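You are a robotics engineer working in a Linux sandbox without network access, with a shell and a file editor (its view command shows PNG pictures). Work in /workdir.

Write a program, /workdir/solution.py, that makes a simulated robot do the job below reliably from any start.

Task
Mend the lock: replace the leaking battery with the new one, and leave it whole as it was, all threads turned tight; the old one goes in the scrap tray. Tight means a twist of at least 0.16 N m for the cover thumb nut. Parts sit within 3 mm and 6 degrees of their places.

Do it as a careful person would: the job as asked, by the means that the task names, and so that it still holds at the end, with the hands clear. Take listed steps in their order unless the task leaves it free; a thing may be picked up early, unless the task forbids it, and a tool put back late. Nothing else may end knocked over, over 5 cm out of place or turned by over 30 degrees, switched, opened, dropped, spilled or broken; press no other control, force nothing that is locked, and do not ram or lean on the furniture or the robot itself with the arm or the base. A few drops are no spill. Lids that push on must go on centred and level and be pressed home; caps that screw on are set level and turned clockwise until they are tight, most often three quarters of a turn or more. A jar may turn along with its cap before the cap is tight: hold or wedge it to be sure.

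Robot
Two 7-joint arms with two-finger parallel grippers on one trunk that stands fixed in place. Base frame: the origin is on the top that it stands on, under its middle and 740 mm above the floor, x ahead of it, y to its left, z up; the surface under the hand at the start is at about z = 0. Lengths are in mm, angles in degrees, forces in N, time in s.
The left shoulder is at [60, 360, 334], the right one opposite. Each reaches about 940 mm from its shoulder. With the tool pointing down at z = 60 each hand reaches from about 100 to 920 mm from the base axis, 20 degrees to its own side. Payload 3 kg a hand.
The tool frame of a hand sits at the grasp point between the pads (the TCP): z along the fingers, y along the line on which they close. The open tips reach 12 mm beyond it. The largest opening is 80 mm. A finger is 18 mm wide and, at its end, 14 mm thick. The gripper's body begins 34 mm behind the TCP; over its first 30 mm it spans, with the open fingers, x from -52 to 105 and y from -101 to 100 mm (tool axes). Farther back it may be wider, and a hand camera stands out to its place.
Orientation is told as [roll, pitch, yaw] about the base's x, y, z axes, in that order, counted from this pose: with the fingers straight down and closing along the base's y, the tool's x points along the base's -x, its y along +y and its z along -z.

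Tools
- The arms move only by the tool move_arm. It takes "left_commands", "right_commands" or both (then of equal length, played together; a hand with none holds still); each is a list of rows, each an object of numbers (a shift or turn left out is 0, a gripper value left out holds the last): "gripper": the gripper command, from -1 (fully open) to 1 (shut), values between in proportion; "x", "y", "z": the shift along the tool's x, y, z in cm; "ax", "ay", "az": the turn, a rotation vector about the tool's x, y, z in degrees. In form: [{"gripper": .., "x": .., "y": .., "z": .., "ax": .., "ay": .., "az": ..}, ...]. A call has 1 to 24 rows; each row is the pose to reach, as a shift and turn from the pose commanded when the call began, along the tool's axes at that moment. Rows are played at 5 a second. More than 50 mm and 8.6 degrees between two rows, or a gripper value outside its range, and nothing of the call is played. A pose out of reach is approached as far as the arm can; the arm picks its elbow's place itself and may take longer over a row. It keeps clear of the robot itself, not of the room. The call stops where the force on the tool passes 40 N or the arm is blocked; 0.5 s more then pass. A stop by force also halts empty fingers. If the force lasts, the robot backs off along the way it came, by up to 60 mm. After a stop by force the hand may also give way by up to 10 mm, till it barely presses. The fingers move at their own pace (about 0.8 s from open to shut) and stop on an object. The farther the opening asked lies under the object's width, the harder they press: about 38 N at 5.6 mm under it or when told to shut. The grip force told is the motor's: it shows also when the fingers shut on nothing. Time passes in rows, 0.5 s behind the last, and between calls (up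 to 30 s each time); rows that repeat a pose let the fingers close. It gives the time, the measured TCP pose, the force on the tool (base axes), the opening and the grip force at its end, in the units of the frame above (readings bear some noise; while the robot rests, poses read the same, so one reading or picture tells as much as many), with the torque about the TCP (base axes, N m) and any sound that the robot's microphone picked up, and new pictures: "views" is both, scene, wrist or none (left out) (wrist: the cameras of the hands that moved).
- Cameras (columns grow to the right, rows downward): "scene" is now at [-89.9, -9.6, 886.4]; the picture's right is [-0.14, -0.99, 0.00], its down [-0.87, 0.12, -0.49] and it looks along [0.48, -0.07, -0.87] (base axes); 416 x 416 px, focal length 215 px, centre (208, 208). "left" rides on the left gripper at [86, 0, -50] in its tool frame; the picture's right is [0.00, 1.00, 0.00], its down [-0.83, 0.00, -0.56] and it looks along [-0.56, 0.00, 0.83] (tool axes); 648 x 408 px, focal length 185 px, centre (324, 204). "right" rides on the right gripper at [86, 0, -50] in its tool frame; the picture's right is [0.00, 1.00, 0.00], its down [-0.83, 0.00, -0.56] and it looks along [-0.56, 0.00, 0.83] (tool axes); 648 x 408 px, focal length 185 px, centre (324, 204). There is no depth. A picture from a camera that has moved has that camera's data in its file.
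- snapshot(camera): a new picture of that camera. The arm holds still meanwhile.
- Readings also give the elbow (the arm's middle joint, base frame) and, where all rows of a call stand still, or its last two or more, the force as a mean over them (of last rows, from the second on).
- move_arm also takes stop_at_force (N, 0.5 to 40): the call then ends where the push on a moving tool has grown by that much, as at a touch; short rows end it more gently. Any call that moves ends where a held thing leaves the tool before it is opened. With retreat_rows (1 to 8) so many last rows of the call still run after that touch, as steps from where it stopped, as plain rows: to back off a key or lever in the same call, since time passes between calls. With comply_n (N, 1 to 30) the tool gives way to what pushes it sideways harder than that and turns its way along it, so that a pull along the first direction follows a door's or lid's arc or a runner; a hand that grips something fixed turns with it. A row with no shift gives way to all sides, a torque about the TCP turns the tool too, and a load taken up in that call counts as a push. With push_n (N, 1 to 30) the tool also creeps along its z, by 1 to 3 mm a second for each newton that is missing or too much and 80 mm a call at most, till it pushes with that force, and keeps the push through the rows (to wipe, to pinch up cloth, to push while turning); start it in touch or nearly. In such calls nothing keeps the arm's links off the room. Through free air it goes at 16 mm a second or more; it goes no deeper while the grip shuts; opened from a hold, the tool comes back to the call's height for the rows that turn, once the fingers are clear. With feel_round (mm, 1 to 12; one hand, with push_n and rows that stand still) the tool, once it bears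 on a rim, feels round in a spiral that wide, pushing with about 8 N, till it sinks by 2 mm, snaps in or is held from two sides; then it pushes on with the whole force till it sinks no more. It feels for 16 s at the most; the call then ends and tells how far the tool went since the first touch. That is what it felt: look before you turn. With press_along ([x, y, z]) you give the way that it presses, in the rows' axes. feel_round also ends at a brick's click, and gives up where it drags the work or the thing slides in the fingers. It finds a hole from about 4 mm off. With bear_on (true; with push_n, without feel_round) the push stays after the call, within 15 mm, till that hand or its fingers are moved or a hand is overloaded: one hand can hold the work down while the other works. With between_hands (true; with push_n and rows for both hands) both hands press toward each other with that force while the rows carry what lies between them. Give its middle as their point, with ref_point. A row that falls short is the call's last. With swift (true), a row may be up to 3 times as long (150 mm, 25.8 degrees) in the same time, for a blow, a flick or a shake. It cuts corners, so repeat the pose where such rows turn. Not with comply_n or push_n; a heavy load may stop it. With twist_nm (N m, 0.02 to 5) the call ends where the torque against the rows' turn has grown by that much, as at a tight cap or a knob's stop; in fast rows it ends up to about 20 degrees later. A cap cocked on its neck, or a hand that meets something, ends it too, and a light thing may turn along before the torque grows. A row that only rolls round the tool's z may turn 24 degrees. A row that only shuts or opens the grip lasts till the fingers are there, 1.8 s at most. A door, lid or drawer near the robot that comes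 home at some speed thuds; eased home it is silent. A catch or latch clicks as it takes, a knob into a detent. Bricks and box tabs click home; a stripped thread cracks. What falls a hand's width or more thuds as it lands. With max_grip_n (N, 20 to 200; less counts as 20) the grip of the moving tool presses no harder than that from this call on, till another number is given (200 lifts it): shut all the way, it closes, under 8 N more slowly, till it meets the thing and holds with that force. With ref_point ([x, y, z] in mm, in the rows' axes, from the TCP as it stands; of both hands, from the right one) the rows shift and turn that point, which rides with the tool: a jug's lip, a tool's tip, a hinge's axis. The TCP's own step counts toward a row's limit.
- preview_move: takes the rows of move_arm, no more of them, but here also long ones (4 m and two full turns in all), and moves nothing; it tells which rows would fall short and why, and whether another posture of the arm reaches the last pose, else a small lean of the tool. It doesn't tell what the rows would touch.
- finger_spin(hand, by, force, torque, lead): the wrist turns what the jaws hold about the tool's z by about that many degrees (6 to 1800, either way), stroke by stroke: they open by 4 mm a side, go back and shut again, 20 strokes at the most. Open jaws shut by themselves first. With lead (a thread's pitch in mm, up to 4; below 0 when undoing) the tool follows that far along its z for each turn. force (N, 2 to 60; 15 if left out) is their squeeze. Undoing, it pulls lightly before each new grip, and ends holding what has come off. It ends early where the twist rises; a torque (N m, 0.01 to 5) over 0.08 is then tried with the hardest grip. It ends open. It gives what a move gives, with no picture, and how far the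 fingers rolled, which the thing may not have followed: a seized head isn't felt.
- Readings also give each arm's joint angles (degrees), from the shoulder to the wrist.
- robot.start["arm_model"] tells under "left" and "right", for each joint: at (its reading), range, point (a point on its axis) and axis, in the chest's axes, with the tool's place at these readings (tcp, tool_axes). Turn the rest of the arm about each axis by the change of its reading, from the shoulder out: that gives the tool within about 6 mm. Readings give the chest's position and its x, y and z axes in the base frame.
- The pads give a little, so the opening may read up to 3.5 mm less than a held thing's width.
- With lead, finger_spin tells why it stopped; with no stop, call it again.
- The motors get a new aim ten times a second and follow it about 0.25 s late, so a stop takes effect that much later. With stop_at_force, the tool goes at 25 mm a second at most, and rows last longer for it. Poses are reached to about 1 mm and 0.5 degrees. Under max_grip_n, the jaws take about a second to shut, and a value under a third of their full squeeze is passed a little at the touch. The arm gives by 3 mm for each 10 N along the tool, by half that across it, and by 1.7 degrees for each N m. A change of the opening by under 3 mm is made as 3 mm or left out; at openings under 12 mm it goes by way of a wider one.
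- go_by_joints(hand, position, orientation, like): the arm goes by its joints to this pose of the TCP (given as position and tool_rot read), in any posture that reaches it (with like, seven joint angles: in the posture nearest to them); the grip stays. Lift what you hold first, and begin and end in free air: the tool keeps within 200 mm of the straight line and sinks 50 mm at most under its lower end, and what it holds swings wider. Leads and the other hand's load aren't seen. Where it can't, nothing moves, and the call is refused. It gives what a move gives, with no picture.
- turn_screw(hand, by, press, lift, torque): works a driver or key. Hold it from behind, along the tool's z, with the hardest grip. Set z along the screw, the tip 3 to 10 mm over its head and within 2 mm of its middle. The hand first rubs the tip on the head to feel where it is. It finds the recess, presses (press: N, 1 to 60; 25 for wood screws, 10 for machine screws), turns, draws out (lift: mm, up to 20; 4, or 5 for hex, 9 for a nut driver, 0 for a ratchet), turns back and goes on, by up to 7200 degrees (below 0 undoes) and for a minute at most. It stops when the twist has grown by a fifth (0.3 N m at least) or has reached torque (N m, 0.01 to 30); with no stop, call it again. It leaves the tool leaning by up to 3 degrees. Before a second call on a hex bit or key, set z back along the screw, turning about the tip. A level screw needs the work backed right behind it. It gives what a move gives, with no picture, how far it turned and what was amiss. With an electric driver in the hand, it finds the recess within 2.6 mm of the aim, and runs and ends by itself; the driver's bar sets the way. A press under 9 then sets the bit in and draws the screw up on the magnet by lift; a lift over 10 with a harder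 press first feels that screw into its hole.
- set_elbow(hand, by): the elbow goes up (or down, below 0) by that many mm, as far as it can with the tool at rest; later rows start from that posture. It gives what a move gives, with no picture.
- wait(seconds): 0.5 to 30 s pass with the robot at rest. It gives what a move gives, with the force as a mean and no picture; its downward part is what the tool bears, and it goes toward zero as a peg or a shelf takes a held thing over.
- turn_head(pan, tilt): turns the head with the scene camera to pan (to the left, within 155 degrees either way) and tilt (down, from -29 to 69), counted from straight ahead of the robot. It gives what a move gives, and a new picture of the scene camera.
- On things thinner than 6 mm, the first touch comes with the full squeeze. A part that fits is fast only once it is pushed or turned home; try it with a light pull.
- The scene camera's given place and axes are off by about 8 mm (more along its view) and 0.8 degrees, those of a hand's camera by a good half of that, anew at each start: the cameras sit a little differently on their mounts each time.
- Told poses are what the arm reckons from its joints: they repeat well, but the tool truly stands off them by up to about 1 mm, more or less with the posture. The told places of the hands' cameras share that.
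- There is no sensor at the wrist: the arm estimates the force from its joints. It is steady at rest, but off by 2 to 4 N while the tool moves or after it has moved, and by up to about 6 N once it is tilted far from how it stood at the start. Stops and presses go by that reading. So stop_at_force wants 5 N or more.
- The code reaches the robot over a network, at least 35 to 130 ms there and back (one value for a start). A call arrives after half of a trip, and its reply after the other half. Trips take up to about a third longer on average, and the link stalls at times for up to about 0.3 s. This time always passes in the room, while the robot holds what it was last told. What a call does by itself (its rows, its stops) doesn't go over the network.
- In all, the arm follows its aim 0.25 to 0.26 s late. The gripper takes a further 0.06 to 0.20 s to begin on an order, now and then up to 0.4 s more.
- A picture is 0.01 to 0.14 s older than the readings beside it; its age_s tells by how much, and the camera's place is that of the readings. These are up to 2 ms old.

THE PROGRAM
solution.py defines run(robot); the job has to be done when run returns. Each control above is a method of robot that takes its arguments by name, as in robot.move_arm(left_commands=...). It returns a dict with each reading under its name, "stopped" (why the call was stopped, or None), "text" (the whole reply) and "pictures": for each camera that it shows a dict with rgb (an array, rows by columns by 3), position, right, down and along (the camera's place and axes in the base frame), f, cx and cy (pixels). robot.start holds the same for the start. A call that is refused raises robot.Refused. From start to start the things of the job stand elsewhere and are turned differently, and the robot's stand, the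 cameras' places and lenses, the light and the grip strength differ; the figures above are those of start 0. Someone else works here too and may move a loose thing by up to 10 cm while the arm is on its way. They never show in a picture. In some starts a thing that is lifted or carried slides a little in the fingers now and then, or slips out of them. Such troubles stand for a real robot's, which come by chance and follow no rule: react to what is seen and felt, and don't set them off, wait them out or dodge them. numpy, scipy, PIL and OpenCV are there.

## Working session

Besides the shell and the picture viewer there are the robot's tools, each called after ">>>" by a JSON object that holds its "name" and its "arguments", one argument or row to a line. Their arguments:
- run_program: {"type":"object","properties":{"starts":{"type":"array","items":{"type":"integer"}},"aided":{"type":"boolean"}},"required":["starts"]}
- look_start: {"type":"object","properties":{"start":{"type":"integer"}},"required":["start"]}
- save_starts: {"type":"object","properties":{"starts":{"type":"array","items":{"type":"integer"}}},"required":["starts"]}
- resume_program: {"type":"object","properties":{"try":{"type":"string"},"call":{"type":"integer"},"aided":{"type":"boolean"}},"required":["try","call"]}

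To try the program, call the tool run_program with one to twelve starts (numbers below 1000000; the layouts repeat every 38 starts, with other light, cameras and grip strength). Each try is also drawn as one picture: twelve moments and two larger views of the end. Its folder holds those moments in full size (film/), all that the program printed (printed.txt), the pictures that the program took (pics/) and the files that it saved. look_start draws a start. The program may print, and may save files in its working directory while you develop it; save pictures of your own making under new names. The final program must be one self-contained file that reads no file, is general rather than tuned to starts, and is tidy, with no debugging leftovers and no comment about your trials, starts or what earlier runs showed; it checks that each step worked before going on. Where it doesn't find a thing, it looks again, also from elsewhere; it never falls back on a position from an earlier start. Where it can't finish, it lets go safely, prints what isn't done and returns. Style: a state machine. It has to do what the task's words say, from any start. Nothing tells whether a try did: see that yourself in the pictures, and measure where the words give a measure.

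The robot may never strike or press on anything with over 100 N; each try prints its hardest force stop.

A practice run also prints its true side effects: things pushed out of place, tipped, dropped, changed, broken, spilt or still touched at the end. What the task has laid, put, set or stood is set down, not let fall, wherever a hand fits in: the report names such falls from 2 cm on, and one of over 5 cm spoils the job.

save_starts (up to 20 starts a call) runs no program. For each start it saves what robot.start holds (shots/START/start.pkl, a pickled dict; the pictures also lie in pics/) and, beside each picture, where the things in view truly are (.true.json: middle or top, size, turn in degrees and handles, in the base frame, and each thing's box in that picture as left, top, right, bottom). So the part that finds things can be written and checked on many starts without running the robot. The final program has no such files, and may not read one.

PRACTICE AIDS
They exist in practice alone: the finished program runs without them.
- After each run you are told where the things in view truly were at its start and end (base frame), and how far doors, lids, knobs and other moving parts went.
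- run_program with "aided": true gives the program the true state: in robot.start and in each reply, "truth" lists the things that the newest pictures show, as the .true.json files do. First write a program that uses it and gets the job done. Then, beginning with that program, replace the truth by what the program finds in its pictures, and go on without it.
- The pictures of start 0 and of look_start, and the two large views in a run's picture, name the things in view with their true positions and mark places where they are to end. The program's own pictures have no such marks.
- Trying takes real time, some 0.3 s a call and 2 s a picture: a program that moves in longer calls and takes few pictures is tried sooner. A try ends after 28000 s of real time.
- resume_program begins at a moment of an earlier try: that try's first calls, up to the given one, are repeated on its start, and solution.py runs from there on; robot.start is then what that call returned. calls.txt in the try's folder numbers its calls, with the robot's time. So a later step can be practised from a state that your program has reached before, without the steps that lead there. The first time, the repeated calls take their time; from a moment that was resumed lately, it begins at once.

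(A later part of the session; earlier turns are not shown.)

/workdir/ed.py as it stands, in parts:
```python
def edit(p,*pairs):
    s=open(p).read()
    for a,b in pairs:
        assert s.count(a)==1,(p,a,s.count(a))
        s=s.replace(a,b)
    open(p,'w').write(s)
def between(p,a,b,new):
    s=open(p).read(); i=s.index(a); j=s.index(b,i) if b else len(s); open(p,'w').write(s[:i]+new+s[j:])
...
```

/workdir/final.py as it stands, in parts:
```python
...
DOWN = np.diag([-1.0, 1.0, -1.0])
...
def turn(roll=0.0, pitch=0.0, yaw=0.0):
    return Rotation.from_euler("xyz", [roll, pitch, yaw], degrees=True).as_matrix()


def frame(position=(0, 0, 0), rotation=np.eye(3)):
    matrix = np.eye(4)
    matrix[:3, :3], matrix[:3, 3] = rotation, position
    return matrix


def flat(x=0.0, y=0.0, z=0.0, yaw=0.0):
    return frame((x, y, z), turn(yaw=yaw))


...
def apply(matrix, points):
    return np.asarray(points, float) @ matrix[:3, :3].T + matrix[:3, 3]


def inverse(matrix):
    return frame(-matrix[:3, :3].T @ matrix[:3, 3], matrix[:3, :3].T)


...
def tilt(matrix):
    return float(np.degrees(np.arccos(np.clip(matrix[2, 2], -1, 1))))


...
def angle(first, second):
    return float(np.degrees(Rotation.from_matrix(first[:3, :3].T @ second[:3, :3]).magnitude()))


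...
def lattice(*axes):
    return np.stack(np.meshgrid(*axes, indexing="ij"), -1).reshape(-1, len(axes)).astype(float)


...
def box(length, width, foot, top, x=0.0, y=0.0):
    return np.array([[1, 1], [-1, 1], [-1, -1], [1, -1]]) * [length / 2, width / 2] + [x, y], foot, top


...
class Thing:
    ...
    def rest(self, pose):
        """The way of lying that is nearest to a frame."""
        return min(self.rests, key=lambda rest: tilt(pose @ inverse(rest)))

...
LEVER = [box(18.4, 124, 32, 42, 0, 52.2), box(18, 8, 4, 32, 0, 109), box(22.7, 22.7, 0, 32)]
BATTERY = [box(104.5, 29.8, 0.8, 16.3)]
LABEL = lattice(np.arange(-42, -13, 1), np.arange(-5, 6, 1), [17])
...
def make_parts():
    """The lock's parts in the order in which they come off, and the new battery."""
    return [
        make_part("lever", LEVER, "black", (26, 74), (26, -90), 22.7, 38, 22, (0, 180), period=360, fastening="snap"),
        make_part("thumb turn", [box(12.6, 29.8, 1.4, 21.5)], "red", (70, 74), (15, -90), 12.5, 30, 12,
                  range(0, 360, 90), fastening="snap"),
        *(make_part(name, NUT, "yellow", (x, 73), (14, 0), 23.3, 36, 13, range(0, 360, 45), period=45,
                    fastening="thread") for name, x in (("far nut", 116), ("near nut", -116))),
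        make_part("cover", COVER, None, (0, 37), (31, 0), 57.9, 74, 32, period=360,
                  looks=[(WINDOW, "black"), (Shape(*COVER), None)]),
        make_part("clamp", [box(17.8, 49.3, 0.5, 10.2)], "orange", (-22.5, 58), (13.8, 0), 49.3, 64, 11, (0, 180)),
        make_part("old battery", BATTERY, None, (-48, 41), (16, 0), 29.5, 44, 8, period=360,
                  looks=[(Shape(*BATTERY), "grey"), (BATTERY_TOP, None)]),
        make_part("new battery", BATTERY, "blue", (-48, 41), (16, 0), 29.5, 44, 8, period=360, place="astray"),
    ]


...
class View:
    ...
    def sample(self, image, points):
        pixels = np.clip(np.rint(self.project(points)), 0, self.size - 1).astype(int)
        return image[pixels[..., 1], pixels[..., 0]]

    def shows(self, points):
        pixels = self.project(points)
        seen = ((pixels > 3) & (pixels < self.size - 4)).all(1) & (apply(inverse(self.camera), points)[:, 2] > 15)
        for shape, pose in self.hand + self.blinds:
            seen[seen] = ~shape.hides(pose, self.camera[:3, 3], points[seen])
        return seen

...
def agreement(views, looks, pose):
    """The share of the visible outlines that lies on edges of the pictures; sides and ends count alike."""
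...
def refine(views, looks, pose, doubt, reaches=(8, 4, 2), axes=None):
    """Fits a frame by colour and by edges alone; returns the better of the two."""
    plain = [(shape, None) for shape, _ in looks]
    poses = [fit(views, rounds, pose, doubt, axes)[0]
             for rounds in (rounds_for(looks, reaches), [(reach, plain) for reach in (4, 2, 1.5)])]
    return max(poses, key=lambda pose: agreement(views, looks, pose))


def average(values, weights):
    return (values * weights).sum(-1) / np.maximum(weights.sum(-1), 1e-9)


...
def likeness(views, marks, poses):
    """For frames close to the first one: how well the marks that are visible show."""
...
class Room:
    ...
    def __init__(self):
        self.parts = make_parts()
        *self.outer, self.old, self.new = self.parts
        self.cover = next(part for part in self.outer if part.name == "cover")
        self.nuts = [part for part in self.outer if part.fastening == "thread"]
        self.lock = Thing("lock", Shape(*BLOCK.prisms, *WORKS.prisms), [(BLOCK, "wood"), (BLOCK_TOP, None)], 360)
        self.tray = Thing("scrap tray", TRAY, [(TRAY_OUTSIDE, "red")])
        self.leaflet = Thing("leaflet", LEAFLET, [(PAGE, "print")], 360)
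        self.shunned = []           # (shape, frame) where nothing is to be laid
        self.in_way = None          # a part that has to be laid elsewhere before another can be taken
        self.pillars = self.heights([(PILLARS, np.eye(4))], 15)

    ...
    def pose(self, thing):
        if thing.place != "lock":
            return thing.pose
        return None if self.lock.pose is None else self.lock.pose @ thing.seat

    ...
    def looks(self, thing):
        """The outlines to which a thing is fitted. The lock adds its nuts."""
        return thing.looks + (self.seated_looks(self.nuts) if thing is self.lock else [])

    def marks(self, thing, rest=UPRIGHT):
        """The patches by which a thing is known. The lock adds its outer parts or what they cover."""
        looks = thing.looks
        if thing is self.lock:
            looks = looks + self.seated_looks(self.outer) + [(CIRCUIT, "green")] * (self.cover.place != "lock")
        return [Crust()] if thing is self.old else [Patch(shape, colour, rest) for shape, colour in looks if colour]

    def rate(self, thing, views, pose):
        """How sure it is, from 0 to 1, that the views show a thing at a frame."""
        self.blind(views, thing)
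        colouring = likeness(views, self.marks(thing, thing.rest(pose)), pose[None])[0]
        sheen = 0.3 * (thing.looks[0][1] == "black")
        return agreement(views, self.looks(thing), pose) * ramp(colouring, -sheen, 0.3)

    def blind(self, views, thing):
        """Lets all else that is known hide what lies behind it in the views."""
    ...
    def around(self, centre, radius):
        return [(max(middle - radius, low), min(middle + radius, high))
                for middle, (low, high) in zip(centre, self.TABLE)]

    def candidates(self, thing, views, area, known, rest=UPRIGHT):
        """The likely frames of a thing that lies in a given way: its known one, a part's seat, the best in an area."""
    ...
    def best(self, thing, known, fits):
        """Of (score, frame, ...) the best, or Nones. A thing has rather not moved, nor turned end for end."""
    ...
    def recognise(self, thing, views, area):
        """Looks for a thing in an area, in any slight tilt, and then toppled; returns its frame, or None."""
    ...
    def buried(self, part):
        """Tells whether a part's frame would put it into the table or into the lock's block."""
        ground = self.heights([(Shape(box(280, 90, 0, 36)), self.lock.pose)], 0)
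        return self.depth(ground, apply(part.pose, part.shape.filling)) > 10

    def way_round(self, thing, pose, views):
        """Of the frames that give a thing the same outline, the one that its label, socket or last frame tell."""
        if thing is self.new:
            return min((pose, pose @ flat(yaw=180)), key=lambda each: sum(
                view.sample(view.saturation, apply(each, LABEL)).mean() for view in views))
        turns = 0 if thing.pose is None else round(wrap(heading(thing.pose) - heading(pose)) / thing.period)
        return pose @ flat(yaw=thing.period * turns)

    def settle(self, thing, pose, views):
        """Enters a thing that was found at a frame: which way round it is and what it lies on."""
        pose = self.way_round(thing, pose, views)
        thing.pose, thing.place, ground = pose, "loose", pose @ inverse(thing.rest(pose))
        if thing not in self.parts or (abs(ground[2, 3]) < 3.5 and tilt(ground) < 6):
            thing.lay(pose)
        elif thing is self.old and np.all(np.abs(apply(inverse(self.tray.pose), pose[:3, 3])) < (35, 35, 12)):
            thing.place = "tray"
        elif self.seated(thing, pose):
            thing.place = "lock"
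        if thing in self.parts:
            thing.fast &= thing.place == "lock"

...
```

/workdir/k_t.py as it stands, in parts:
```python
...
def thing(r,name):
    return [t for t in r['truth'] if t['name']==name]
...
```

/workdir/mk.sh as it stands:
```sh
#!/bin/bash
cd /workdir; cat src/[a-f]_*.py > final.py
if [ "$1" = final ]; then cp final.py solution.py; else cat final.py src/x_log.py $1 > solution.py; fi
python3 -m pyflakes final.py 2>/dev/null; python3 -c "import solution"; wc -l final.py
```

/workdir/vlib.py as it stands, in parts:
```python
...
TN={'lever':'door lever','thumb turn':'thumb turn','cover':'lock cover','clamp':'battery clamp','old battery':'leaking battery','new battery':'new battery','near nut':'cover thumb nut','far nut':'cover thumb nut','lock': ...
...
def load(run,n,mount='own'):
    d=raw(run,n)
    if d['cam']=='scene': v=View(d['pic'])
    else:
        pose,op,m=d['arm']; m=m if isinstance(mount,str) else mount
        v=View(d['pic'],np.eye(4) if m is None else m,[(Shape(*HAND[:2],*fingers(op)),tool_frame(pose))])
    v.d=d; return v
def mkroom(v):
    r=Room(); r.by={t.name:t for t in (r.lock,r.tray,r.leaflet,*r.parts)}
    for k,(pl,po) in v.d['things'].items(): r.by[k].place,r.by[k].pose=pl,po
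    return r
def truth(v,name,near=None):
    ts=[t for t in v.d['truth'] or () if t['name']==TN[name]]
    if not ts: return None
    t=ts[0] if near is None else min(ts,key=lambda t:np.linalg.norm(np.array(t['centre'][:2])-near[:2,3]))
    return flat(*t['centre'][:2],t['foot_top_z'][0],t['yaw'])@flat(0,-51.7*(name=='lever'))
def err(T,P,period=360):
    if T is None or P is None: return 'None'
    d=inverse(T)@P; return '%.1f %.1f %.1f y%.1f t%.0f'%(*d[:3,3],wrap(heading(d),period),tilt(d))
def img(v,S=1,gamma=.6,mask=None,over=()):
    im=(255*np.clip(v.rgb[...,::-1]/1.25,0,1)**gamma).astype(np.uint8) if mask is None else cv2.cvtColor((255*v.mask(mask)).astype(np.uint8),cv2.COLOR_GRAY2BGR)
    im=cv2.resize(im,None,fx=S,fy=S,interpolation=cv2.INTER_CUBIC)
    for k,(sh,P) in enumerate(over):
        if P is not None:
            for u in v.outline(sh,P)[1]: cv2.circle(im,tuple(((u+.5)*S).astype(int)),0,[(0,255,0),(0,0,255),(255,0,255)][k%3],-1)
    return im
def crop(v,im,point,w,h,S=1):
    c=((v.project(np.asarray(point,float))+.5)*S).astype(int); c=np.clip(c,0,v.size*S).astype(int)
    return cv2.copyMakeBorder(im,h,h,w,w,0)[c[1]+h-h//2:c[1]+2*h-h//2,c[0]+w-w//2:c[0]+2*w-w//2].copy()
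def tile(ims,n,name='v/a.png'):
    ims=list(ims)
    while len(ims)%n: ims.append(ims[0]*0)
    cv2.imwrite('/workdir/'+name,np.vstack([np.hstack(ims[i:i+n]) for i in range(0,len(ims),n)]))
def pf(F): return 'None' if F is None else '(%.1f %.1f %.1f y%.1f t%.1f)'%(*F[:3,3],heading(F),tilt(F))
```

```bash
cd /workdir && cat vlib.py src/x_log.py mkres.py src/x_res.py src/x_top.py ed.py lg.sh; cat t.py; ls runs | tail -30
```

```text
exec(open('/workdir/final.py').read())
import pickle,glob,time,os
TN={'lever':'door lever','thumb turn':'thumb turn','cover':'lock cover','clamp':'battery clamp','old battery':'leaking battery','new battery':'new battery','near nut':'cover thumb nut','far nut':'cover thumb nut','lock':'door lock','scrap tray':'scrap tray','leaflet':'leaflet'}
def raw(run,n):
    d=pickle.load(open(f'/workdir/runs/{run}/p{n:03d}.pkl','rb')); d['pic']['rgb']=cv2.imdecode(d['png'],1); return d
def load(run,n,mount='own'):
    d=raw(run,n)
    if d['cam']=='scene': v=View(d['pic'])
    else:
        pose,op,m=d['arm']; m=m if isinstance(mount,str) else mount
        v=View(d['pic'],np.eye(4) if m is None else m,[(Shape(*HAND[:2],*fingers(op)),tool_frame(pose))])
    v.d=d; return v
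def mkroom(v):
    r=Room(); r.by={t.name:t for t in (r.lock,r.tray,r.leaflet,*r.parts)}
    for k,(pl,po) in v.d['things'].items(): r.by[k].place,r.by[k].pose=pl,po
    return r
def truth(v,name,near=None):
    ts=[t for t in v.d['truth'] or () if t['name']==TN[name]]
    if not ts: return None
    t=ts[0] if near is None else min(ts,key=lambda t:np.linalg.norm(np.array(t['centre'][:2])-near[:2,3]))
    return flat(*t['centre'][:2],t['foot_top_z'][0],t['yaw'])@flat(0,-51.7*(name=='lever'))
def err(T,P,period=360):
    if T is None or P is None: return 'None'
    d=inverse(T)@P; return '%.1f %.1f %.1f y%.1f t%.0f'%(*d[:3,3],wrap(heading(d),period),tilt(d))
def img(v,S=1,gamma=.6,mask=None,over=()):
    im=(255*np.clip(v.rgb[...,::-1]/1.25,0,1)**gamma).astype(np.uint8) if mask is None else cv2.cvtColor((255*v.mask(mask)).astype(np.uint8),cv2.COLOR_GRAY2BGR)
    im=cv2.resize(im,None,fx=S,fy=S,interpolation=cv2.INTER_CUBIC)
    for k,(sh,P) in enumerate(over):
        if P is not None:
            for u in v.outline(sh,P)[1]: cv2.circle(im,tuple(((u+.5)*S).astype(int)),0,[(0,255,0),(0,0,255),(255,0,255)][k%3],-1)
    return im
def crop(v,im,point,w,h,S=1):
    c=((v.project(np.asarray(point,float))+.5)*S).astype(int); c=np.clip(c,0,v.size*S).astype(int)
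    return cv2.copyMakeBorder(im,h,h,w,w,0)[c[1]+h-h//2:c[1]+2*h-h//2,c[0]+w-w//2:c[0]+2*w-w//2].copy()
def tile(ims,n,name='v/a.png'):
    ims=list(ims)
    while len(ims)%n: ims.append(ims[0]*0)
    cv2.imwrite('/workdir/'+name,np.vstack([np.hstack(ims[i:i+n]) for i in range(0,len(ims),n)]))
def pf(F): return 'None' if F is None else '(%.1f %.1f %.1f y%.1f t%.1f)'%(*F[:3,3],heading(F),tilt(F))


# ---- development only
import pickle as _pk, time as _tm, traceback as _tb, os as _os
_TN = {'lever':'door lever','thumb turn':'thumb turn','cover':'lock cover','clamp':'battery clamp','old battery':'leaking battery','new battery':'new battery','near nut':'cover thumb nut','far nut':'cover thumb nut','lock':'door lock','scrap tray':'scrap tray','leaflet':'leaflet'}
class _Spy:
    def __init__(s, robot):
        s.r, s.start, s.Refused, s.t, s.truth, s.n, s.pics, s.job = robot, robot.start, robot.Refused, 0, None, 0, 0, None
        s.log = open('log.txt', 'w'); s.full = open('full.txt', 'w')
    def say(s, *a): print('%6.1f #%d' % (s.t, s.n), *a, file=s.log, flush=True)
    def __getattr__(s, name):
        def call(**kw):
            s.n += 1
            r = getattr(s.r, name)(**kw); s.t = r.get('t', s.t)
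            text = ' | '.join(l for l in r['text'].split('\n') if not l.startswith(('left_', 'right_', 'chest', 'head', 't:', 'stops so far')) and 'joints allow' not in l)
            side = s.job.arm.side if s.job and s.job.arm else 'left'
            rows = kw.get(side + '_commands')
            print(s.n, s.t, name, {k: v for k, v in kw.items() if 'commands' not in k}, len(rows or ()), [r.get(side + '_' + k) for k in ('position', 'tool_rot', 'contact_force', 'opening', 'grasp_force', 'joint angles', 'moment')], text[:330], file=s.full, flush=True)
            if name != 'preview_move' and ('heard' in text or 'out of reach' in text or (r.get('stopped') and 'as was asked' not in text and 'sank' not in text)): s.say('   !', name, text[:200])
            if r.get('pictures'):
                s.truth = r.get('truth'); s.pics += 1
                cam, p = list(r['pictures'].items())[0]; j = s.job
                _pk.dump(dict(pic={k: v for k, v in p.items() if k != 'rgb'}, png=cv2.imencode('.png', p['rgb'])[1], cam=cam, truth=s.truth, arm=j.arm and (j.arm.pose, j.arm.opening, j.arm.mount), held=j.grip and j.grip.held, part=j.part and j.part.name,
                              things={t.name: (t.place, t.pose) for t in (j.room.lock, j.room.tray, j.room.leaflet, *j.room.parts)}), open('p%03d.pkl' % s.pics, 'wb'))
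            return r
        return call
    def err(s, name, pose):
        ts = [t for t in s.truth or () if t['name'] == _TN[name]]
        if not ts or pose is None: return ''
        t = min(ts, key=lambda t: np.linalg.norm(np.array(t['centre'][:2]) - pose[:2, 3]))
        T = flat(*t['centre'][:2], t['foot_top_z'][0], t['yaw']) @ flat(0, -51.7 * (name == 'lever')); d = inverse(T) @ pose
        return 'ERR %.1f %.1f %.1f y%.1f tilt %s' % (*d[:3, 3], wrap(heading(d), 45 if 'nut' in name else 180 if name in ('scrap tray', 'clamp', 'thumb turn', 'old battery') else 360), t['tilt'])
def _p(F): return 'None' if F is None else '(%.1f %.1f %.1f y%.1f t%.1f)' % (*F[:3, 3], heading(F), tilt(F))
def run(robot):
    spy = _Spy(robot); job = spy.job = Job(spy); room = job.room
    def hook(owner, name, after=None, before=None):
        f = getattr(owner, name)
        def g(*a, **k):
            if before: before(*a, **k)
            t0 = _tm.process_time(); r = f(*a, **k)
            if after: after(r, _tm.process_time() - t0, *a, **k)
            return r
        setattr(owner, name, g)
    def state(name):
        f = getattr(job, name)
        def g():
            if name not in ('plan',): spy.say(name.upper(), (job.sought if name == 'find' else job.part).name if job.part else '', job.arm.side[0] if job.arm else '')
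            try: return f()
            except (Trouble, spy.Refused) as e: spy.say('   TROUBLE', e); raise
        setattr(job, name, g)
    for st in State:
        if st is not State.DONE: state(st.name.lower())
    hook(room, 'survey', lambda r, dt, v: spy.say('   survey', *[f'{t.name} {_p(t.pose)} {spy.err(t.name, t.pose)};' for t in (room.lock, room.leaflet, room.tray, room.new)], '%.1fs' % dt))
    hook(room, 'calibrate', lambda r, dt, v, *a: spy.say('   calib p%d' % spy.pics, len(v), _p(r[0]), spy.err('lock', r[0]), 'mount', None if r[1] is None else np.round(r[1][:3, 3], 1), '%.1fs' % dt))
    hook(room, 'recognise', lambda r, dt, t, v, *a: spy.say('   recog p%d' % spy.pics, len(v), t.name, _p(r), r is not None and round(room.rate(t, v, r), 2), '%.1fs' % dt))
    hook(room, 'settle', lambda r, dt, t, *a: spy.say('   settle', t.name, t.place, 't%.0f' % tilt(t.pose), spy.err(t.name, t.pose)))
    hook(room, 'refit', lambda r, dt, t, *a: spy.say('   refit p%d' % spy.pics, t.name, '%.2f' % r[0], 'moved', _p(inverse(room.pose(t)) @ r[1]), spy.err(t.name, r[1])))
    hook(job, 'see_held', lambda r, dt, v: spy.say('   held p%d %.2f' % (spy.pics, r[0]), 'd %.1f %.1f a%.1f' % tuple(r[1][[0, 2, 4]]), 'op', job.arm.opening, spy.err(job.part.name, tool_frame(job.arm.pose) @ job.grip.held)))
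    hook(job, 'choose_grip', lambda r, dt: None if r.square else spy.say('   grip c%.0f' % r.cost, np.round(job.arm.pose_at(room.pose(job.part) @ r.tool)).astype(int).tolist(), 'rest t%.0f' % tilt(r.rest)))
    hook(room, 'glance', lambda r, dt, *a: r and spy.say('   GLANCE p%d' % spy.pics, [(t.name, _p(t.pose), spy.err(t.name, t.pose)) for t in (room.tray, *room.parts) if t.place == 'astray']))
    hook(room, 'hindrance', lambda r, dt, *a: r and spy.say('   IN WAY', r.name))
    hook(job, 'line_up', lambda r, dt, *a: spy.say('   goal', np.round(r, 1).tolist()))
    for arm in job.arms:
        hook(arm, 'touch', lambda r, dt, g, *a, arm=arm, **k: r and spy.say('   touch z%.1f' % arm.pose[2]))
        hook(arm, 'feel', lambda r, dt, w, arm=arm: spy.say('   FEEL', np.round(arm.pose[:3], 1).tolist()))
        hook(arm, 'roll_range', lambda r, dt: spy.say('   range %.0f' % (r[1] - r[0])))
    try:
        if 'RESUME' in globals(): RESUME(job)
        job.run()
    except Exception: spy.say(_tb.format_exc()); raise
    finally: print('t', spy.t, 'calls', spy.n, 'pics', spy.pics)
import sys,pickle,numpy as np
d=pickle.load(open(f'runs/{sys.argv[1]}/p{int(sys.argv[2]):03d}.pkl','rb'))
L=lambda a:None if a is None else np.round(a,5).tolist()
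open('src/x_res.py','w').write(f'''
STATE={ {k:(pl,L(po)) for k,(pl,po) in d['things'].items()} }
MOUNT={d['cam']!r},{L(d['arm'][2])}
def restore(job):
    room=job.room; room.by={{t.name:t for t in (room.lock,room.tray,room.leaflet,*room.parts)}}
    for k,(pl,po) in STATE.items():
        t=room.by[k]; t.place,t.pose=pl,None if po is None else np.array(po)
        if t in room.parts: t.fast=pl=='lock' and STATE['old battery'][0]=='tray'
    job.arm=[a for a in job.arms if a.side==MOUNT[0]][0]; job.arm.mount=np.array(MOUNT[1])
    job.survey=lambda: State.PLAN
RESUME=restore
''')

STATE={'lock': ('table', [[-0.1884, 0.98209, 0.0, 170.55886], [-0.98209, -0.1884, 0.0, -107.73603], [0.0, 0.0, 1.0, 0.0], [0.0, 0.0, 0.0, 1.0]]), 'scrap tray': ('table', [[0.18155, -0.98338, 0.0, 328.9076], [0.98338, 0.18155, 0.0, 209.71063], [0.0, 0.0, 1.0, 0.0], [0.0, 0.0, 0.0, 1.0]]), 'leaflet': ('astray', [[0.13917, 0.99027, 0.0, 515.92214], [-0.99027, 0.13917, -0.0, -92.88662], [0.0, -0.0, 1.0, -0.0], [0.0, 0.0, 0.0, 1.0]]), 'lever': ('table', [[0.99992, 0.01286, 0.0, 454.02336], [-0.01286, 0.99992, 0.0, 241.36942], [0.0, 0.0, 1.0, 0.0], [0.0, 0.0, 0.0, 1.0]]), 'thumb turn': ('table', [[-0.1795, -0.98376, 0.0, 589.61071], [0.98376, -0.1795, 0.0, 450.22633], [0.0, 0.0, 1.0, 0.0], [0.0, 0.0, 0.0, 1.0]]), 'far nut': ('table', [[-0.51504, 0.85717, 0.0, 259.53404], [-0.85717, -0.51504, 0.0, 90.54613], [0.0, 0.0, 1.0, 0.0], [0.0, 0.0, 0.0, 1.0]]), 'near nut': ('table', [[0.15471, 0.98796, 0.0, 559.60905], [-0.98796, 0.15471, 0.0, 389.49993], [0.0, 0.0, 1.0, 0.0], [0.0, 0.0, 0.0, 1.0]]), 'cover': ('lock', [[-0.19252, 0.98129, -0.00205, 170.96269], [-0.98129, -0.19252, -0.00138, -107.75787], [-0.00175, 0.00175, 1.0, 81.70009], [0.0, 0.0, 0.0, 1.0]]), 'clamp': ('lock', [[-0.17672, 0.98426, 0.0, 174.58255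], [-0.98426, -0.17672, 0.0, -85.53793], [0.0, 0.0, 1.0, 58.0], [0.0, 0.0, 0.0, 1.0]]), 'old battery': ('tray', [[0.18008, -0.98365, 0.00063, 328.17129], [0.98365, 0.18008, 0.00343, 209.20407], [-0.00349, 0.0, 0.99999, 4.28974], [0.0, 0.0, 0.0, 1.0]]), 'new battery': ('lock', [[-0.18665, 0.98243, 0.0, 179.01419], [-0.98243, -0.18665, 0.0, -60.69898], [0.0, 0.0, 1.0, 41.0], [0.0, 0.0, 0.0, 1.0]])}
MOUNT='left',[[0.99992, 0.01182, 0.00516, -1.49327], [-0.01182, 0.99993, 2e-05, -1.26008], [-0.00516, -8e-05, 0.99999, -0.23804], [0.0, 0.0, 0.0, 1.0]]
def restore(job):
    room=job.room; room.by={t.name:t for t in (room.lock,room.tray,room.leaflet,*room.parts)}
    for k,(pl,po) in STATE.items():
        t=room.by[k]; t.place,t.pose=pl,None if po is None else np.array(po)
        if t in room.parts: t.fast=pl=='lock' and STATE['old battery'][0]=='tray'
    job.arm=[a for a in job.arms if a.side==MOUNT[0]][0]; job.arm.mount=np.array(MOUNT[1])
    job.survey=lambda: State.PLAN
RESUME=restore

def RESUME(job):
    restore(job); room=job.room
    todo=[(room.by[n],k) for n,k in TOPPLE]; done=[]
    nm,ug,tg=room.next_move,job.upright_grips,job.toppled_grips
    def goal(): p,k=todo[0]; return p,p.rests[k]
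    def next_move():
        while todo and todo[0][0].place=='loose' and abs(tilt(todo[0][0].pose)-tilt(goal()[1]))<20: done.append(todo.pop(0)[0])
        if todo: return todo[0][0],'table'
        for p in done: p.place='astray'
        done.clear()
        if not any(p.place in ('astray','loose') for p in room.parts) and STOP: return None,'table'
        return next((p for p in room.parts if p.place in ('astray','loose')),None) or nm()[0], 'table' if STOP else nm()[1]
    def grips(arm,pose):
        if not todo or job.part is not todo[0][0]:
            yield from (ug if job.part.rest(pose) is UPRIGHT else tg)(arm,pose); return
        p=job.part
        for rest in p.rests[1:]:
            up=turn(pitch=90)@rest[:3,:3]
            if (pose[:3,:3]@up.T)[2,2]>.9 and (p.name!='thumb turn' or abs(rest[2,1])==abs(goal()[1][2,1]) or abs(rest[2,1])<.1>abs(goal()[1][2,1])) and tilt(rest)>tilt(pose)+45:
                tool,width=p.side_grip(rest,TUMBLE[0])
                tool=tool@frame(rotation=turn(pitch=0))
                tool=inverse(rest)@tool_frame(tool_pose(rest@tool)+[0,0,0,0,-4,0])
                yield Grip(0,tool,inverse(tool),width,width+16,False,p.shape.rested(turn(pitch=3)@rest[:3,:3]))
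        g=list(ug(arm,pose))[0]; g.cost+=300
        yield g
    room.next_move=next_move; job.upright_grips=job.toppled_grips=grips
TOPPLE=[('thumb turn',1),('lever',1),('far nut',1),('near nut',1),('near nut',9)]; STOP=True
def edit(p,*pairs):
    s=open(p).read()
    for a,b in pairs:
        assert s.count(a)==1,(p,a,s.count(a))
        s=s.replace(a,b)
    open(p,'w').write(s)
def between(p,a,b,new):
    s=open(p).read(); i=s.index(a); j=s.index(b,i) if b else len(s); open(p,'w').write(s[:i]+new+s[j:])
A,B,C,D,E,F,X=['/workdir/src/'+n+'.py' for n in ('a_geometry','b_things','c_vision','d_arm','e_room','f_job','x_log')]
#!/bin/bash
# usage: lg.sh run from to  : compact log
awk -v a=${2:-0} -v b=${3:-99999} '$1>=a && $1<=b' runs/$1/log.txt | grep -v -E '   goal|heard: pop|GRASP|LIFT|RELEASE' | sed -E 's/ +/ /g; s/ tilt 0$//; s/ 0\.0 y/ y/g; s/ t0\.0//; s/ moved//; s/\(the readings.*//' | cut -c1-${W:-130}
exec(open('final.py').read())
import json,pickle,time,sys
exec(open('src/x_layouts.py').read())
class Fake:
    start=pickle.load(open('shots/0/start.pkl','rb'))
def one(s):
    j=Job(Fake); room=j.room
    l=[t for c in ('scene','left','right') for t in json.load(open(f'shots/{s}/pics/000_{c}.true.json'))['things'] if t['name']=='leaflet'][0]
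    room.leaflet.pose=flat(l['centre'][0]-15,l['centre'][1],0,l['yaw'])
    for th,(x,y,a) in zip((room.lock,room.new,room.tray),LAY[s]): th.pose=flat(x,y,8*(th is room.new),a); th.place='table'
    room.new.place='loose'; room.shunned=[(BOARD,room.new.pose)]
    out=[]; t0=time.time()
    for k in range(24):
        j.part,j.target=room.next_move(); p=j.part
        if p is None: break
        j.taker=min(j.arms,key=j.cost_to_put); j.arm=min(j.arms,key=j.cost_to_pick); g=j.grips(j.arm)[0]
        tag=p.name.split()[-1][:3]+(':'+j.arm.side[0]+j.taker.side[0] if 'right' in (j.arm.side,j.taker.side) else '')
        note=(' c%.0f'%g.cost if g.cost>19 else '')+(' t%.0f'%tilt(room.pose(p)@g.tool@frame(rotation=DOWN)) if tilt(room.pose(p)@g.tool@frame(rotation=DOWN))>1 else '')
        p.pose=room.pose(p); p.place='hand'; j.held=g.held; j.grip=g
        if p is room.old or room.old.place=='lock':
            gr=np.maximum(room.heights(room.solids(),0),room.pillars)[30:170,40:265]
            im=cv2.resize(cv2.applyColorMap(np.clip(np.sqrt(gr)*20,0,255).astype(np.uint8),cv2.COLORMAP_TURBO)[::-1,::-1],None,fx=1.6,fy=1.6); cv2.putText(im,str(s),(2,12),0,.4,(255,255,255))
        if j.target=='table' or not g.square or j.arm is not j.taker:
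            for taker in (j.taker,j.arm):
                grip=p.grip if j.suits(taker,p.grip) else flat(yaw=180)@p.grip
                sp=room.spots(p,(j.arm,inverse(j.held)),(taker,grip))
                if sp: break
                j.counts['put',p,taker]+=1; note+=' NOSPOT'
            if not sp: out.append(tag+note+' FAIL'); break
            e=max(j.arm.effort(sp[0]@inverse(j.held),np.zeros(3)),taker.effort(sp[0]@grip,np.zeros(3)))
            note+=(' e%.0f'%e if e>60 else '')+(' relay' if j.target!='table' else ''); p.pose=sp[0]; p.place='table'
        else:
            p.place=j.target; p.fast=True
            if j.target=='tray': p.pose=room.tray.pose
        if note or ':' in tag: out.append(tag+note)
    return '%d: '%s+', '.join(out),im
from multiprocessing import Pool
res=Pool(2).map(one,[int(a) for a in sys.argv[1:]] or range(38),1)
for l,_ in res: print(l)
ims=[im for _,im in res][:6]
while len(ims)%3: ims.append(ims[0]*0)
cv2.imwrite('v/a.png',np.vstack([np.hstack(ims[i:i+3]) for i in range(0,len(ims),3)]))
014_start0
015_start0
015_start4
015_start6
016_start0
017_start0
018_start0
018_start14
018_start7
019_start0
019_start12
019_start14
019_start15
019_start24
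019_start31
019_start36
019_start7
020_start36
021_start13
021_start14
021_start19
021_start22
021_start24
021_start30
021_start7
021_start9
022_start22
023_start22
024_start22
025_start7
```

```bash
cd /workdir && ./mk.sh && cat > q1.py <<'E'
from vlib import *
ims=[]
for run,ns,name in (('021_start9',(74,75,76,82,83,84),'thumb turn'),('021_start24',(25,26,27),'lever')):
    for n in ns:
        v=load(run,n); t=[t for t in v.d['truth'] if t['name']==TN[name]]
        print(run,n,t and {k:t[0][k] for k in ('centre','yaw','tilt','foot_top_z')})
        S=5 if name!='lever' else 2
        if t: ims.append(crop(v,img(v,S),t[0]['centre'][:2]+[8],400,300,S))
tile(ims,3)
E
python3 q1.py
```

```text
1571 final.py
021_start9 74 {'centre': [454.0, 399.0, 7.0], 'yaw': -158.0, 'tilt': 90, 'foot_top_z': [0.0, 13.0]}
021_start9 75 {'centre': [454.0, 399.0, 7.0], 'yaw': -158.0, 'tilt': 90, 'foot_top_z': [0.0, 13.0]}
021_start9 76 {'centre': [454.0, 399.0, 7.0], 'yaw': -158.0, 'tilt': 90, 'foot_top_z': [0.0, 13.0]}
021_start9 82 {'centre': [447.0, 396.0, 7.0], 'yaw': 21.0, 'tilt': 90, 'foot_top_z': [0.0, 13.0]}
021_start9 83 {'centre': [447.0, 396.0, 7.0], 'yaw': 21.0, 'tilt': 90, 'foot_top_z': [0.0, 13.0]}
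021_start9 84 {'centre': [447.0, 396.0, 7.0], 'yaw': 21.0, 'tilt': 90, 'foot_top_z': [0.0, 13.0]}
021_start24 25 {'centre': [238.0, -48.0, 11.0], 'yaw': -104.0, 'tilt': 90, 'foot_top_z': [-1.0, 23.0]}
021_start24 26 {'centre': [238.0, -48.0, 11.0], 'yaw': -104.0, 'tilt': 90, 'foot_top_z': [-1.0, 23.0]}
021_start24 27 {'centre': [238.0, -48.0, 11.0], 'yaw': -104.0, 'tilt': 90, 'foot_top_z': [-1.0, 23.0]}
```

View /workdir/v/a.png

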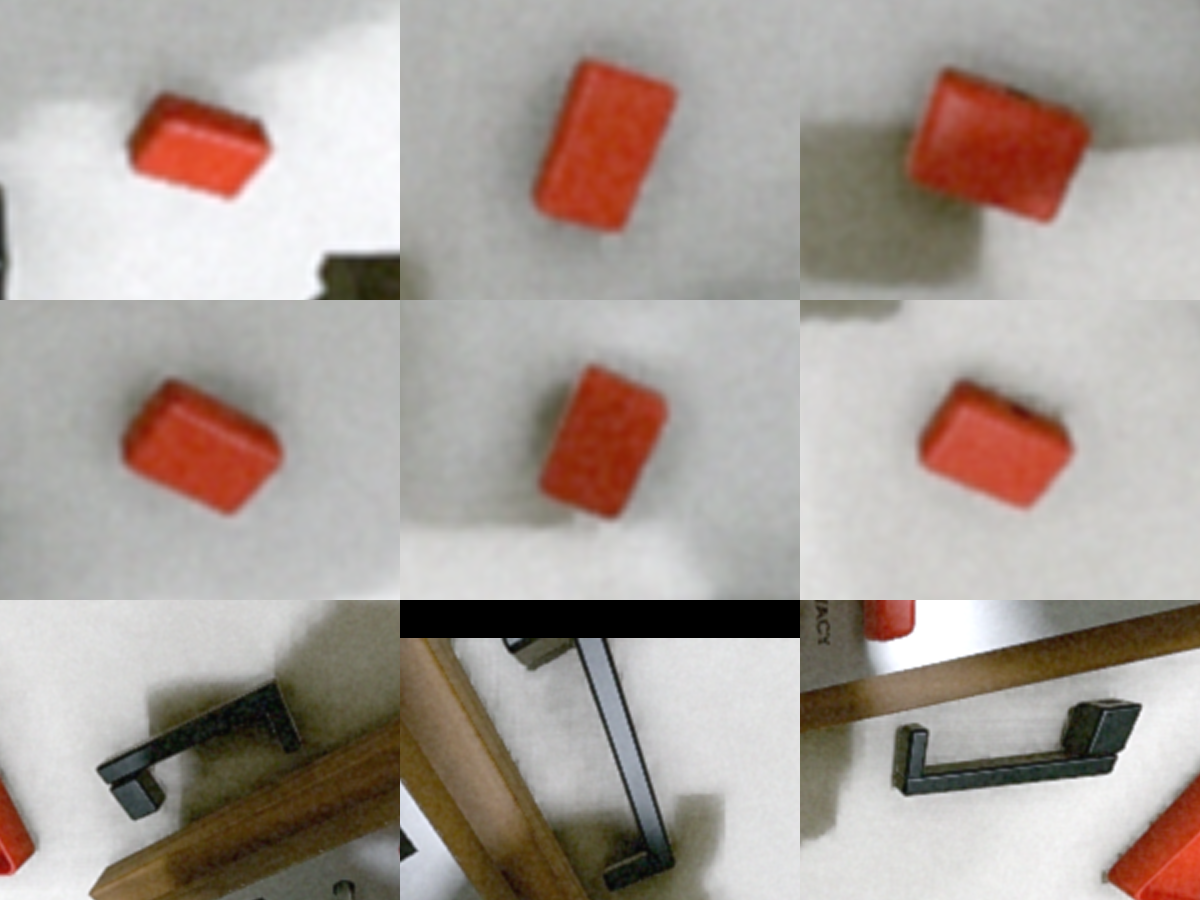

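```bash
cd /workdir && cat > e1.py <<'E'
from ed import *
between(E,'    def way_round(self','    def settle(self','''    def way_round(self, thing, pose, views):
        """Of the frames that give a thing the same outline, the one that its label, socket, foot or last frame tell."""
        def merit(each):
            if thing is self.new:
                return -sum(view.sample(view.saturation, apply(each, LABEL)).mean() for view in views)
            sign = 0
            if thing is self.knob:
                sign = sum(hollow(view, each @ face) * side for view in views for face, side in KNOB_FACES)
            elif thing in self.nuts:
                sign = -0.1 * min(abs((each @ inverse(thing.rest(each)))[2, 3]), 5)
            return sign - (tilt(each) if thing.pose is None else angle(each, thing.pose)) / 3000

        middle = frame((thing.shape.low + thing.shape.high) / 2)
        flips = (0, 180) if thing in (self.knob, *self.nuts) else (0,)
        yaws = np.arange(0, 360, 180 if thing is self.new else thing.period)
        return max((pose @ middle @ frame(rotation=turn(0, flip, yaw)) @ inverse(middle)
                    for flip, yaw in itertools.product(flips, yaws)), key=merit)

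''')
edit(E,('''        self.cover = next(part for part in self.outer if part.name == "cover")
        self.nuts = [part for part in self.outer if part.fastening == "thread"]
''','''        _, self.knob, *self.nuts, self.cover, _ = self.outer
'''))
edit(B,('''BATTERY = [box''','''KNOB = [box(12.6, 29.8, 1.4, 21.5)]
KNOB_FACES = (frame((0, 0, 1.4), DOWN), 1), (flat(z=21.5), -1)      # the one with the socket, and the top
BATTERY = [box'''),('''[box(12.6, 29.8, 1.4, 21.5)], "red"''','''KNOB, "red"'''))
edit(C,('''def average(values, weights):''','''def hollow(view, face):
    """Above 0 if the face across a frame's z is dark in its middle, below if not; larger the better it is seen."""
    sight = apply(inverse(face), view.camera[:3, 3])
    middle, flanks = (apply(face, lattice(np.linspace(-2, 2, 5), spots, [0])) for spots in ((-1, 0, 1), (-9, -7, 7, 9)))
    dark = 1 - np.sort(view.sample(view.value, middle))[:6].mean() / np.sort(view.sample(view.value, flanks))[:8].mean()
    return max(sight[2] / np.linalg.norm(sight) - 0.08, 0) * (dark - 0.15) * view.shows(middle).all()


def average(values, weights):'''))
E
python3 e1.py && ./mk.sh && cat > q2.py <<'E'
from vlib import *
ims=[]
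for run,ns,name in (('021_start9',(74,75,76),'thumb turn'),('021_start9',(82,83,84),'thumb turn'),('021_start24',(25,26,27),'lever')):
    vs=[load(run,n) for n in ns]; r=mkroom(vs[0]); th=r.by[name]; t0=time.time()
    P=r.recognise(th,vs,r.around(th.pose[:2,3],150))
    print(name,pf(P),P is not None and r.rate(th,vs,P),'%.1fs'%(time.time()-t0))
    if P is None: continue
    r.settle(th,P,vs); print('  ',th.place,pf(th.pose),th.pose[:3,2].round(2), pf(P@inverse(th.rest(P))))
    if name!='lever': print('   ',[[round(hollow(v,th.pose@f),3) for f,_ in KNOB_FACES] for v in vs])
    S=5 if name!='lever' else 2
    ims+=[crop(v,img(v,S,over=[(th.shape,th.pose)]),apply(th.pose,th.shape.filling).mean(0),400,300,S) for v in vs]
tile(ims,3)
E
python3 q2.py
```

```text
1590 final.py
thumb turn (464.7 403.7 6.2 y108.4 t89.9) 0.9870654139745745 6.1s
   loose (464.7 403.5 6.3 y21.6 t90.0) [-0.93 -0.37  0.  ] (464.7 403.5 -0.1 y21.6 t1.7)
    [[np.float32(-0.0), np.float64(-0.085)], [np.float32(-0.0), np.float64(-0.025)], [np.float64(0.015), np.float32(-0.0)]]
thumb turn (457.4 400.9 5.8 y34.5 t88.5) 1.0 7.8s
   loose (457.3 400.8 6.3 y20.9 t90.0) [-0.93 -0.36  0.  ] (457.3 400.8 -0.5 y20.9 t1.5)
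    [[np.float32(-0.0), np.float64(-0.069)], [np.float32(-0.0), np.float64(-0.0)], [np.float64(0.054), np.float32(-0.0)]]
lever None False 32.9s
```

View /workdir/v/a.png

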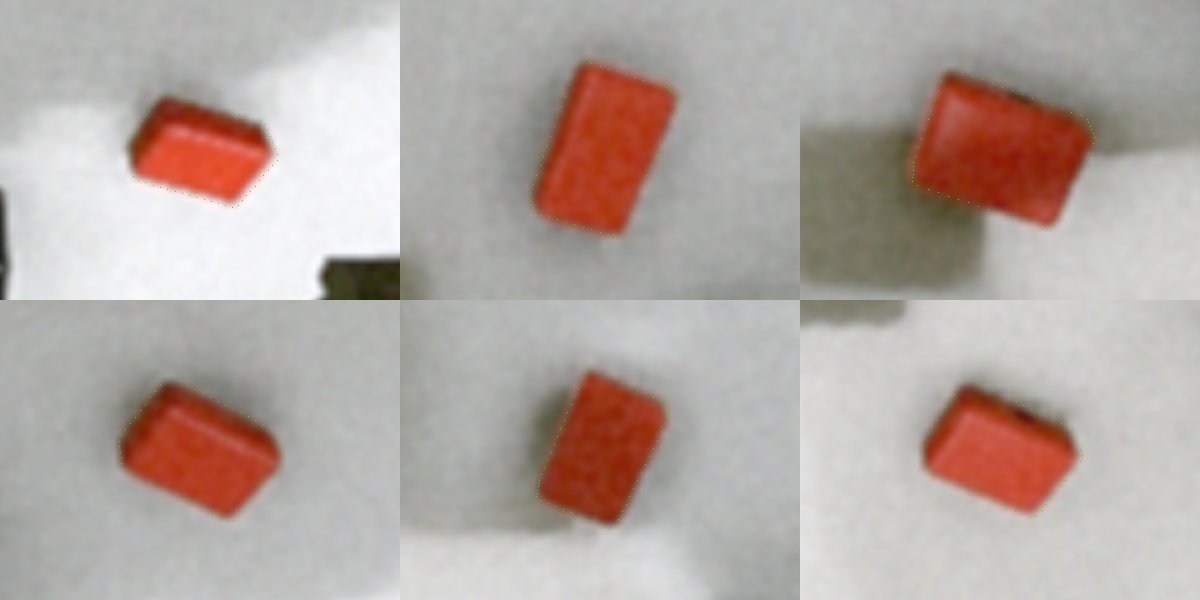

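```bash
cd /workdir && W=150 ./lg.sh 021_start24 150 330 | head -40; cat > q3.py <<'E'
from vlib import *
vs=[load('021_start24',n) for n in (25,26,27)]; r=mkroom(vs[0]); th=r.by['lever']; known=th.pose
print(pf(known), err(truth(vs[0],'lock'),r.lock.pose))
area=r.around(known[:2,3],150); ims=[]
for rest in th.guises:
    t0=time.time(); c=r.candidates(th,vs,area,known,rest); print(pf(rest),len(c),'%.1f'%(time.time()-t0))
    for th.pose in c[:4]:
        p0=th.pose
        for reaches in ((12,8),(4,2)):
            r.blind(vs,th); th.pose=refine(vs,r.looks(th),th.pose,(10,10,15,12,12,8),reaches)
        print('   ',pf(p0),pf(th.pose),'%.2f'%r.rate(th,vs,th.pose),'%.2f'%agreement(vs,th.looks,th.pose),r.buried(th))
        if rest is th.guises[1] or rest is th.guises[2]: ims.append(crop(vs[0],img(vs[0],2,over=[(th.shape,p0),(th.shape,th.pose)]),[238,-48,8],300,260,2))
tile(ims,4)
E
python3 q3.py
```

```text
 161.3 #107 FIND lock l
 176.4 #120 recog p24 3 lock (137.9 -56.6 y-98.9) 0.84 8.0s
 176.4 #120 settle lock table ERR -0.2 -1.2 y0.1
 176.4 #120 FIND lever l
 194.3 #130 recog p27 3 lever None False 9.3s
 194.3 #130 FIND lever l
 213.0 #139 recog p30 3 lever None False 12.6s
 213.0 #139 FIND lever l
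 237.1 #150 recog p33 3 lever None False 12.8s
 237.1 #150 FIND lever l
 262.7 #162 recog p36 3 lever (249.4 -46.2 21.5 y-14.0 t8.0) 0.5 11.0s
 262.7 #162 FIND lever l
 287.0 #174 recog p39 3 lever None False 11.6s
 307.5 #177 FIND lever l
 321.1 #189 recog p42 3 lever None False 14.5s
 321.1 #189 FIND lever l
(173.9 -147.7 118.2 y-98.9 t0.4) -0.2 -1.2 0.0 y0.1 t0
(0.0 0.0 0.0 y0.0 t0.0) 18 6.1
    (173.9 -147.7 118.2 y-98.9 t0.4) (172.0 -147.8 122.0 y-98.4 t3.0) 0.11 0.19 False
    (133.9 -82.3 74.0 y-98.9 t0.0) (136.3 -77.7 76.6 y-94.1 t11.1) 0.10 0.12 False
    (91.6 39.9 67.7 y146.5 t24.3) (92.7 38.4 75.5 y130.1 t28.0) 0.39 0.39 False
    (50.2 -55.8 70.3 y-44.1 t20.7) (50.3 -55.2 72.6 y-41.2 t35.6) 0.20 0.20 False
(0.0 0.0 11.3 y0.0 t90.0) 16 4.6
    (98.7 -75.0 16.3 y-176.4 t102.8) (104.3 -76.7 7.0 y-157.8 t107.1) 0.30 0.30 True
    (48.7 -87.8 47.5 y132.9 t123.2) (31.9 -89.7 37.6 y125.9 t134.4) 0.15 0.22 True
    (118.2 -24.9 57.9 y-131.7 t117.4) (118.9 -10.0 57.4 y-117.5 t140.6) 0.32 0.38 True
    (95.6 20.0 28.0 y158.3 t74.7) (95.0 7.6 21.7 y-158.1 t91.2) 0.48 0.48 True
(0.0 0.0 11.4 y151.1 t90.0) 16 4.6
    (190.3 -14.7 79.6 y-58.0 t120.3) (187.0 -2.7 65.8 y-53.1 t134.5) 0.19 0.19 False
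    (54.5 54.2 59.3 y18.7 t110.1) (49.0 58.3 33.1 y23.7 t115.7) 0.18 0.18 True
    (20.9 -86.6 -2.5 y-12.8 t73.3) (23.4 -81.0 -15.6 y7.3 t52.8) 0.40 0.40 True
    (133.2 -32.5 31.9 y0.3 t93.7) (125.6 -29.6 3.8 y-79.4 t111.5) 0.40 0.40 True
(0.0 0.0 42.0 y180.0 t180.0) 16 4.9
    (41.0 -38.9 90.7 y117.6 t151.5) (23.6 -31.4 72.0 y105.5 t142.7) 0.34 0.34 False
    (63.9 -80.2 64.2 y-168.9 t171.1) (66.7 -75.7 48.1 y-159.6 t173.0) 0.49 0.49 False
    (233.6 -118.1 38.2 y166.0 t168.4) (226.5 -95.5 52.4 y167.3 t157.4) 0.27 0.27 True
    (157.8 12.5 118.2 y-11.0 t171.9) (173.6 9.2 111.9 y-14.6 t152.4) 0.22 0.22 False
```

View /workdir/v/a.png

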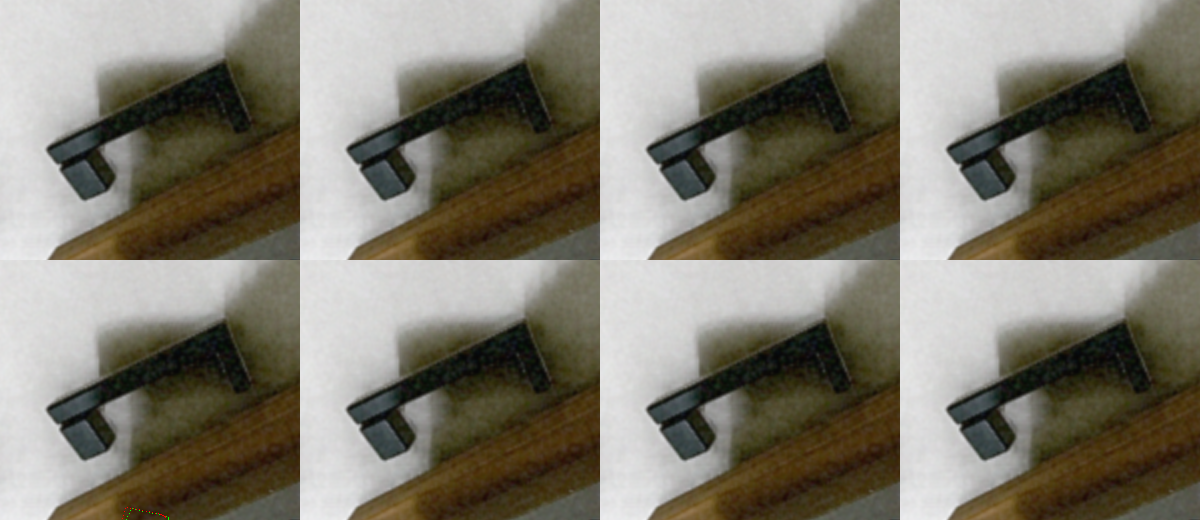

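```bash
cd /workdir && cat > q4.py <<'E'
from vlib import *
vs=[load('021_start24',n) for n in (25,26,27)]; r=mkroom(vs[0]); th=r.by['lever']; known=th.pose
th.pose=None; r.blind(vs,th); best=[]
for rest in th.guises[1:3]:
    for yaw in (-14,166):
        P=flat(238,-48,0,yaw)@frame(-apply(rest,[0,52,21])*[1,1,0])@rest
        for reaches in ((12,8),(4,2)): P=refine(vs,th.looks,P,(10,10,15,12,12,8),reaches)
        best.append((agreement(vs,th.looks,P),P,rest)); print(pf(P),best[-1][0],[likeness([v],r.marks(th,rest),P[None]) for v in vs])
_,P,rest=max(best,key=lambda b:b[0]); print(P.round(3).tolist())
tile([img(v,1,over=[(th.shape,P)]) for v in vs]+[img(v,1,mask='black') for v in vs],3)
E
python3 q4.py
```

```text
(244.7 -101.3 6.6 y-96.2 t89.5) 0.4649185958616131 [array([0.10526435]), array([-0.26364604]), array([0.33523808])]
(227.6 8.3 12.7 y-6.1 t96.8) 0.41261213068789127 [array([0.66651392]), array([0.25805583]), array([0.92468407])]
(268.2 -0.7 7.2 y166.8 t79.8) 0.4141768691025533 [array([0.18633867]), array([-0.13994643]), array([0.32262222])]
(203.4 -94.6 14.2 y149.0 t100.3) 0.3963775702641491 [array([0.66614037]), array([0.21655847]), array([0.85513153])]
[[-0.007, 0.25, -0.968, 244.708], [-0.061, 0.966, 0.249, -101.283], [0.998, 0.061, 0.009, 6.646], [0.0, 0.0, 0.0, 1.0]]
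```

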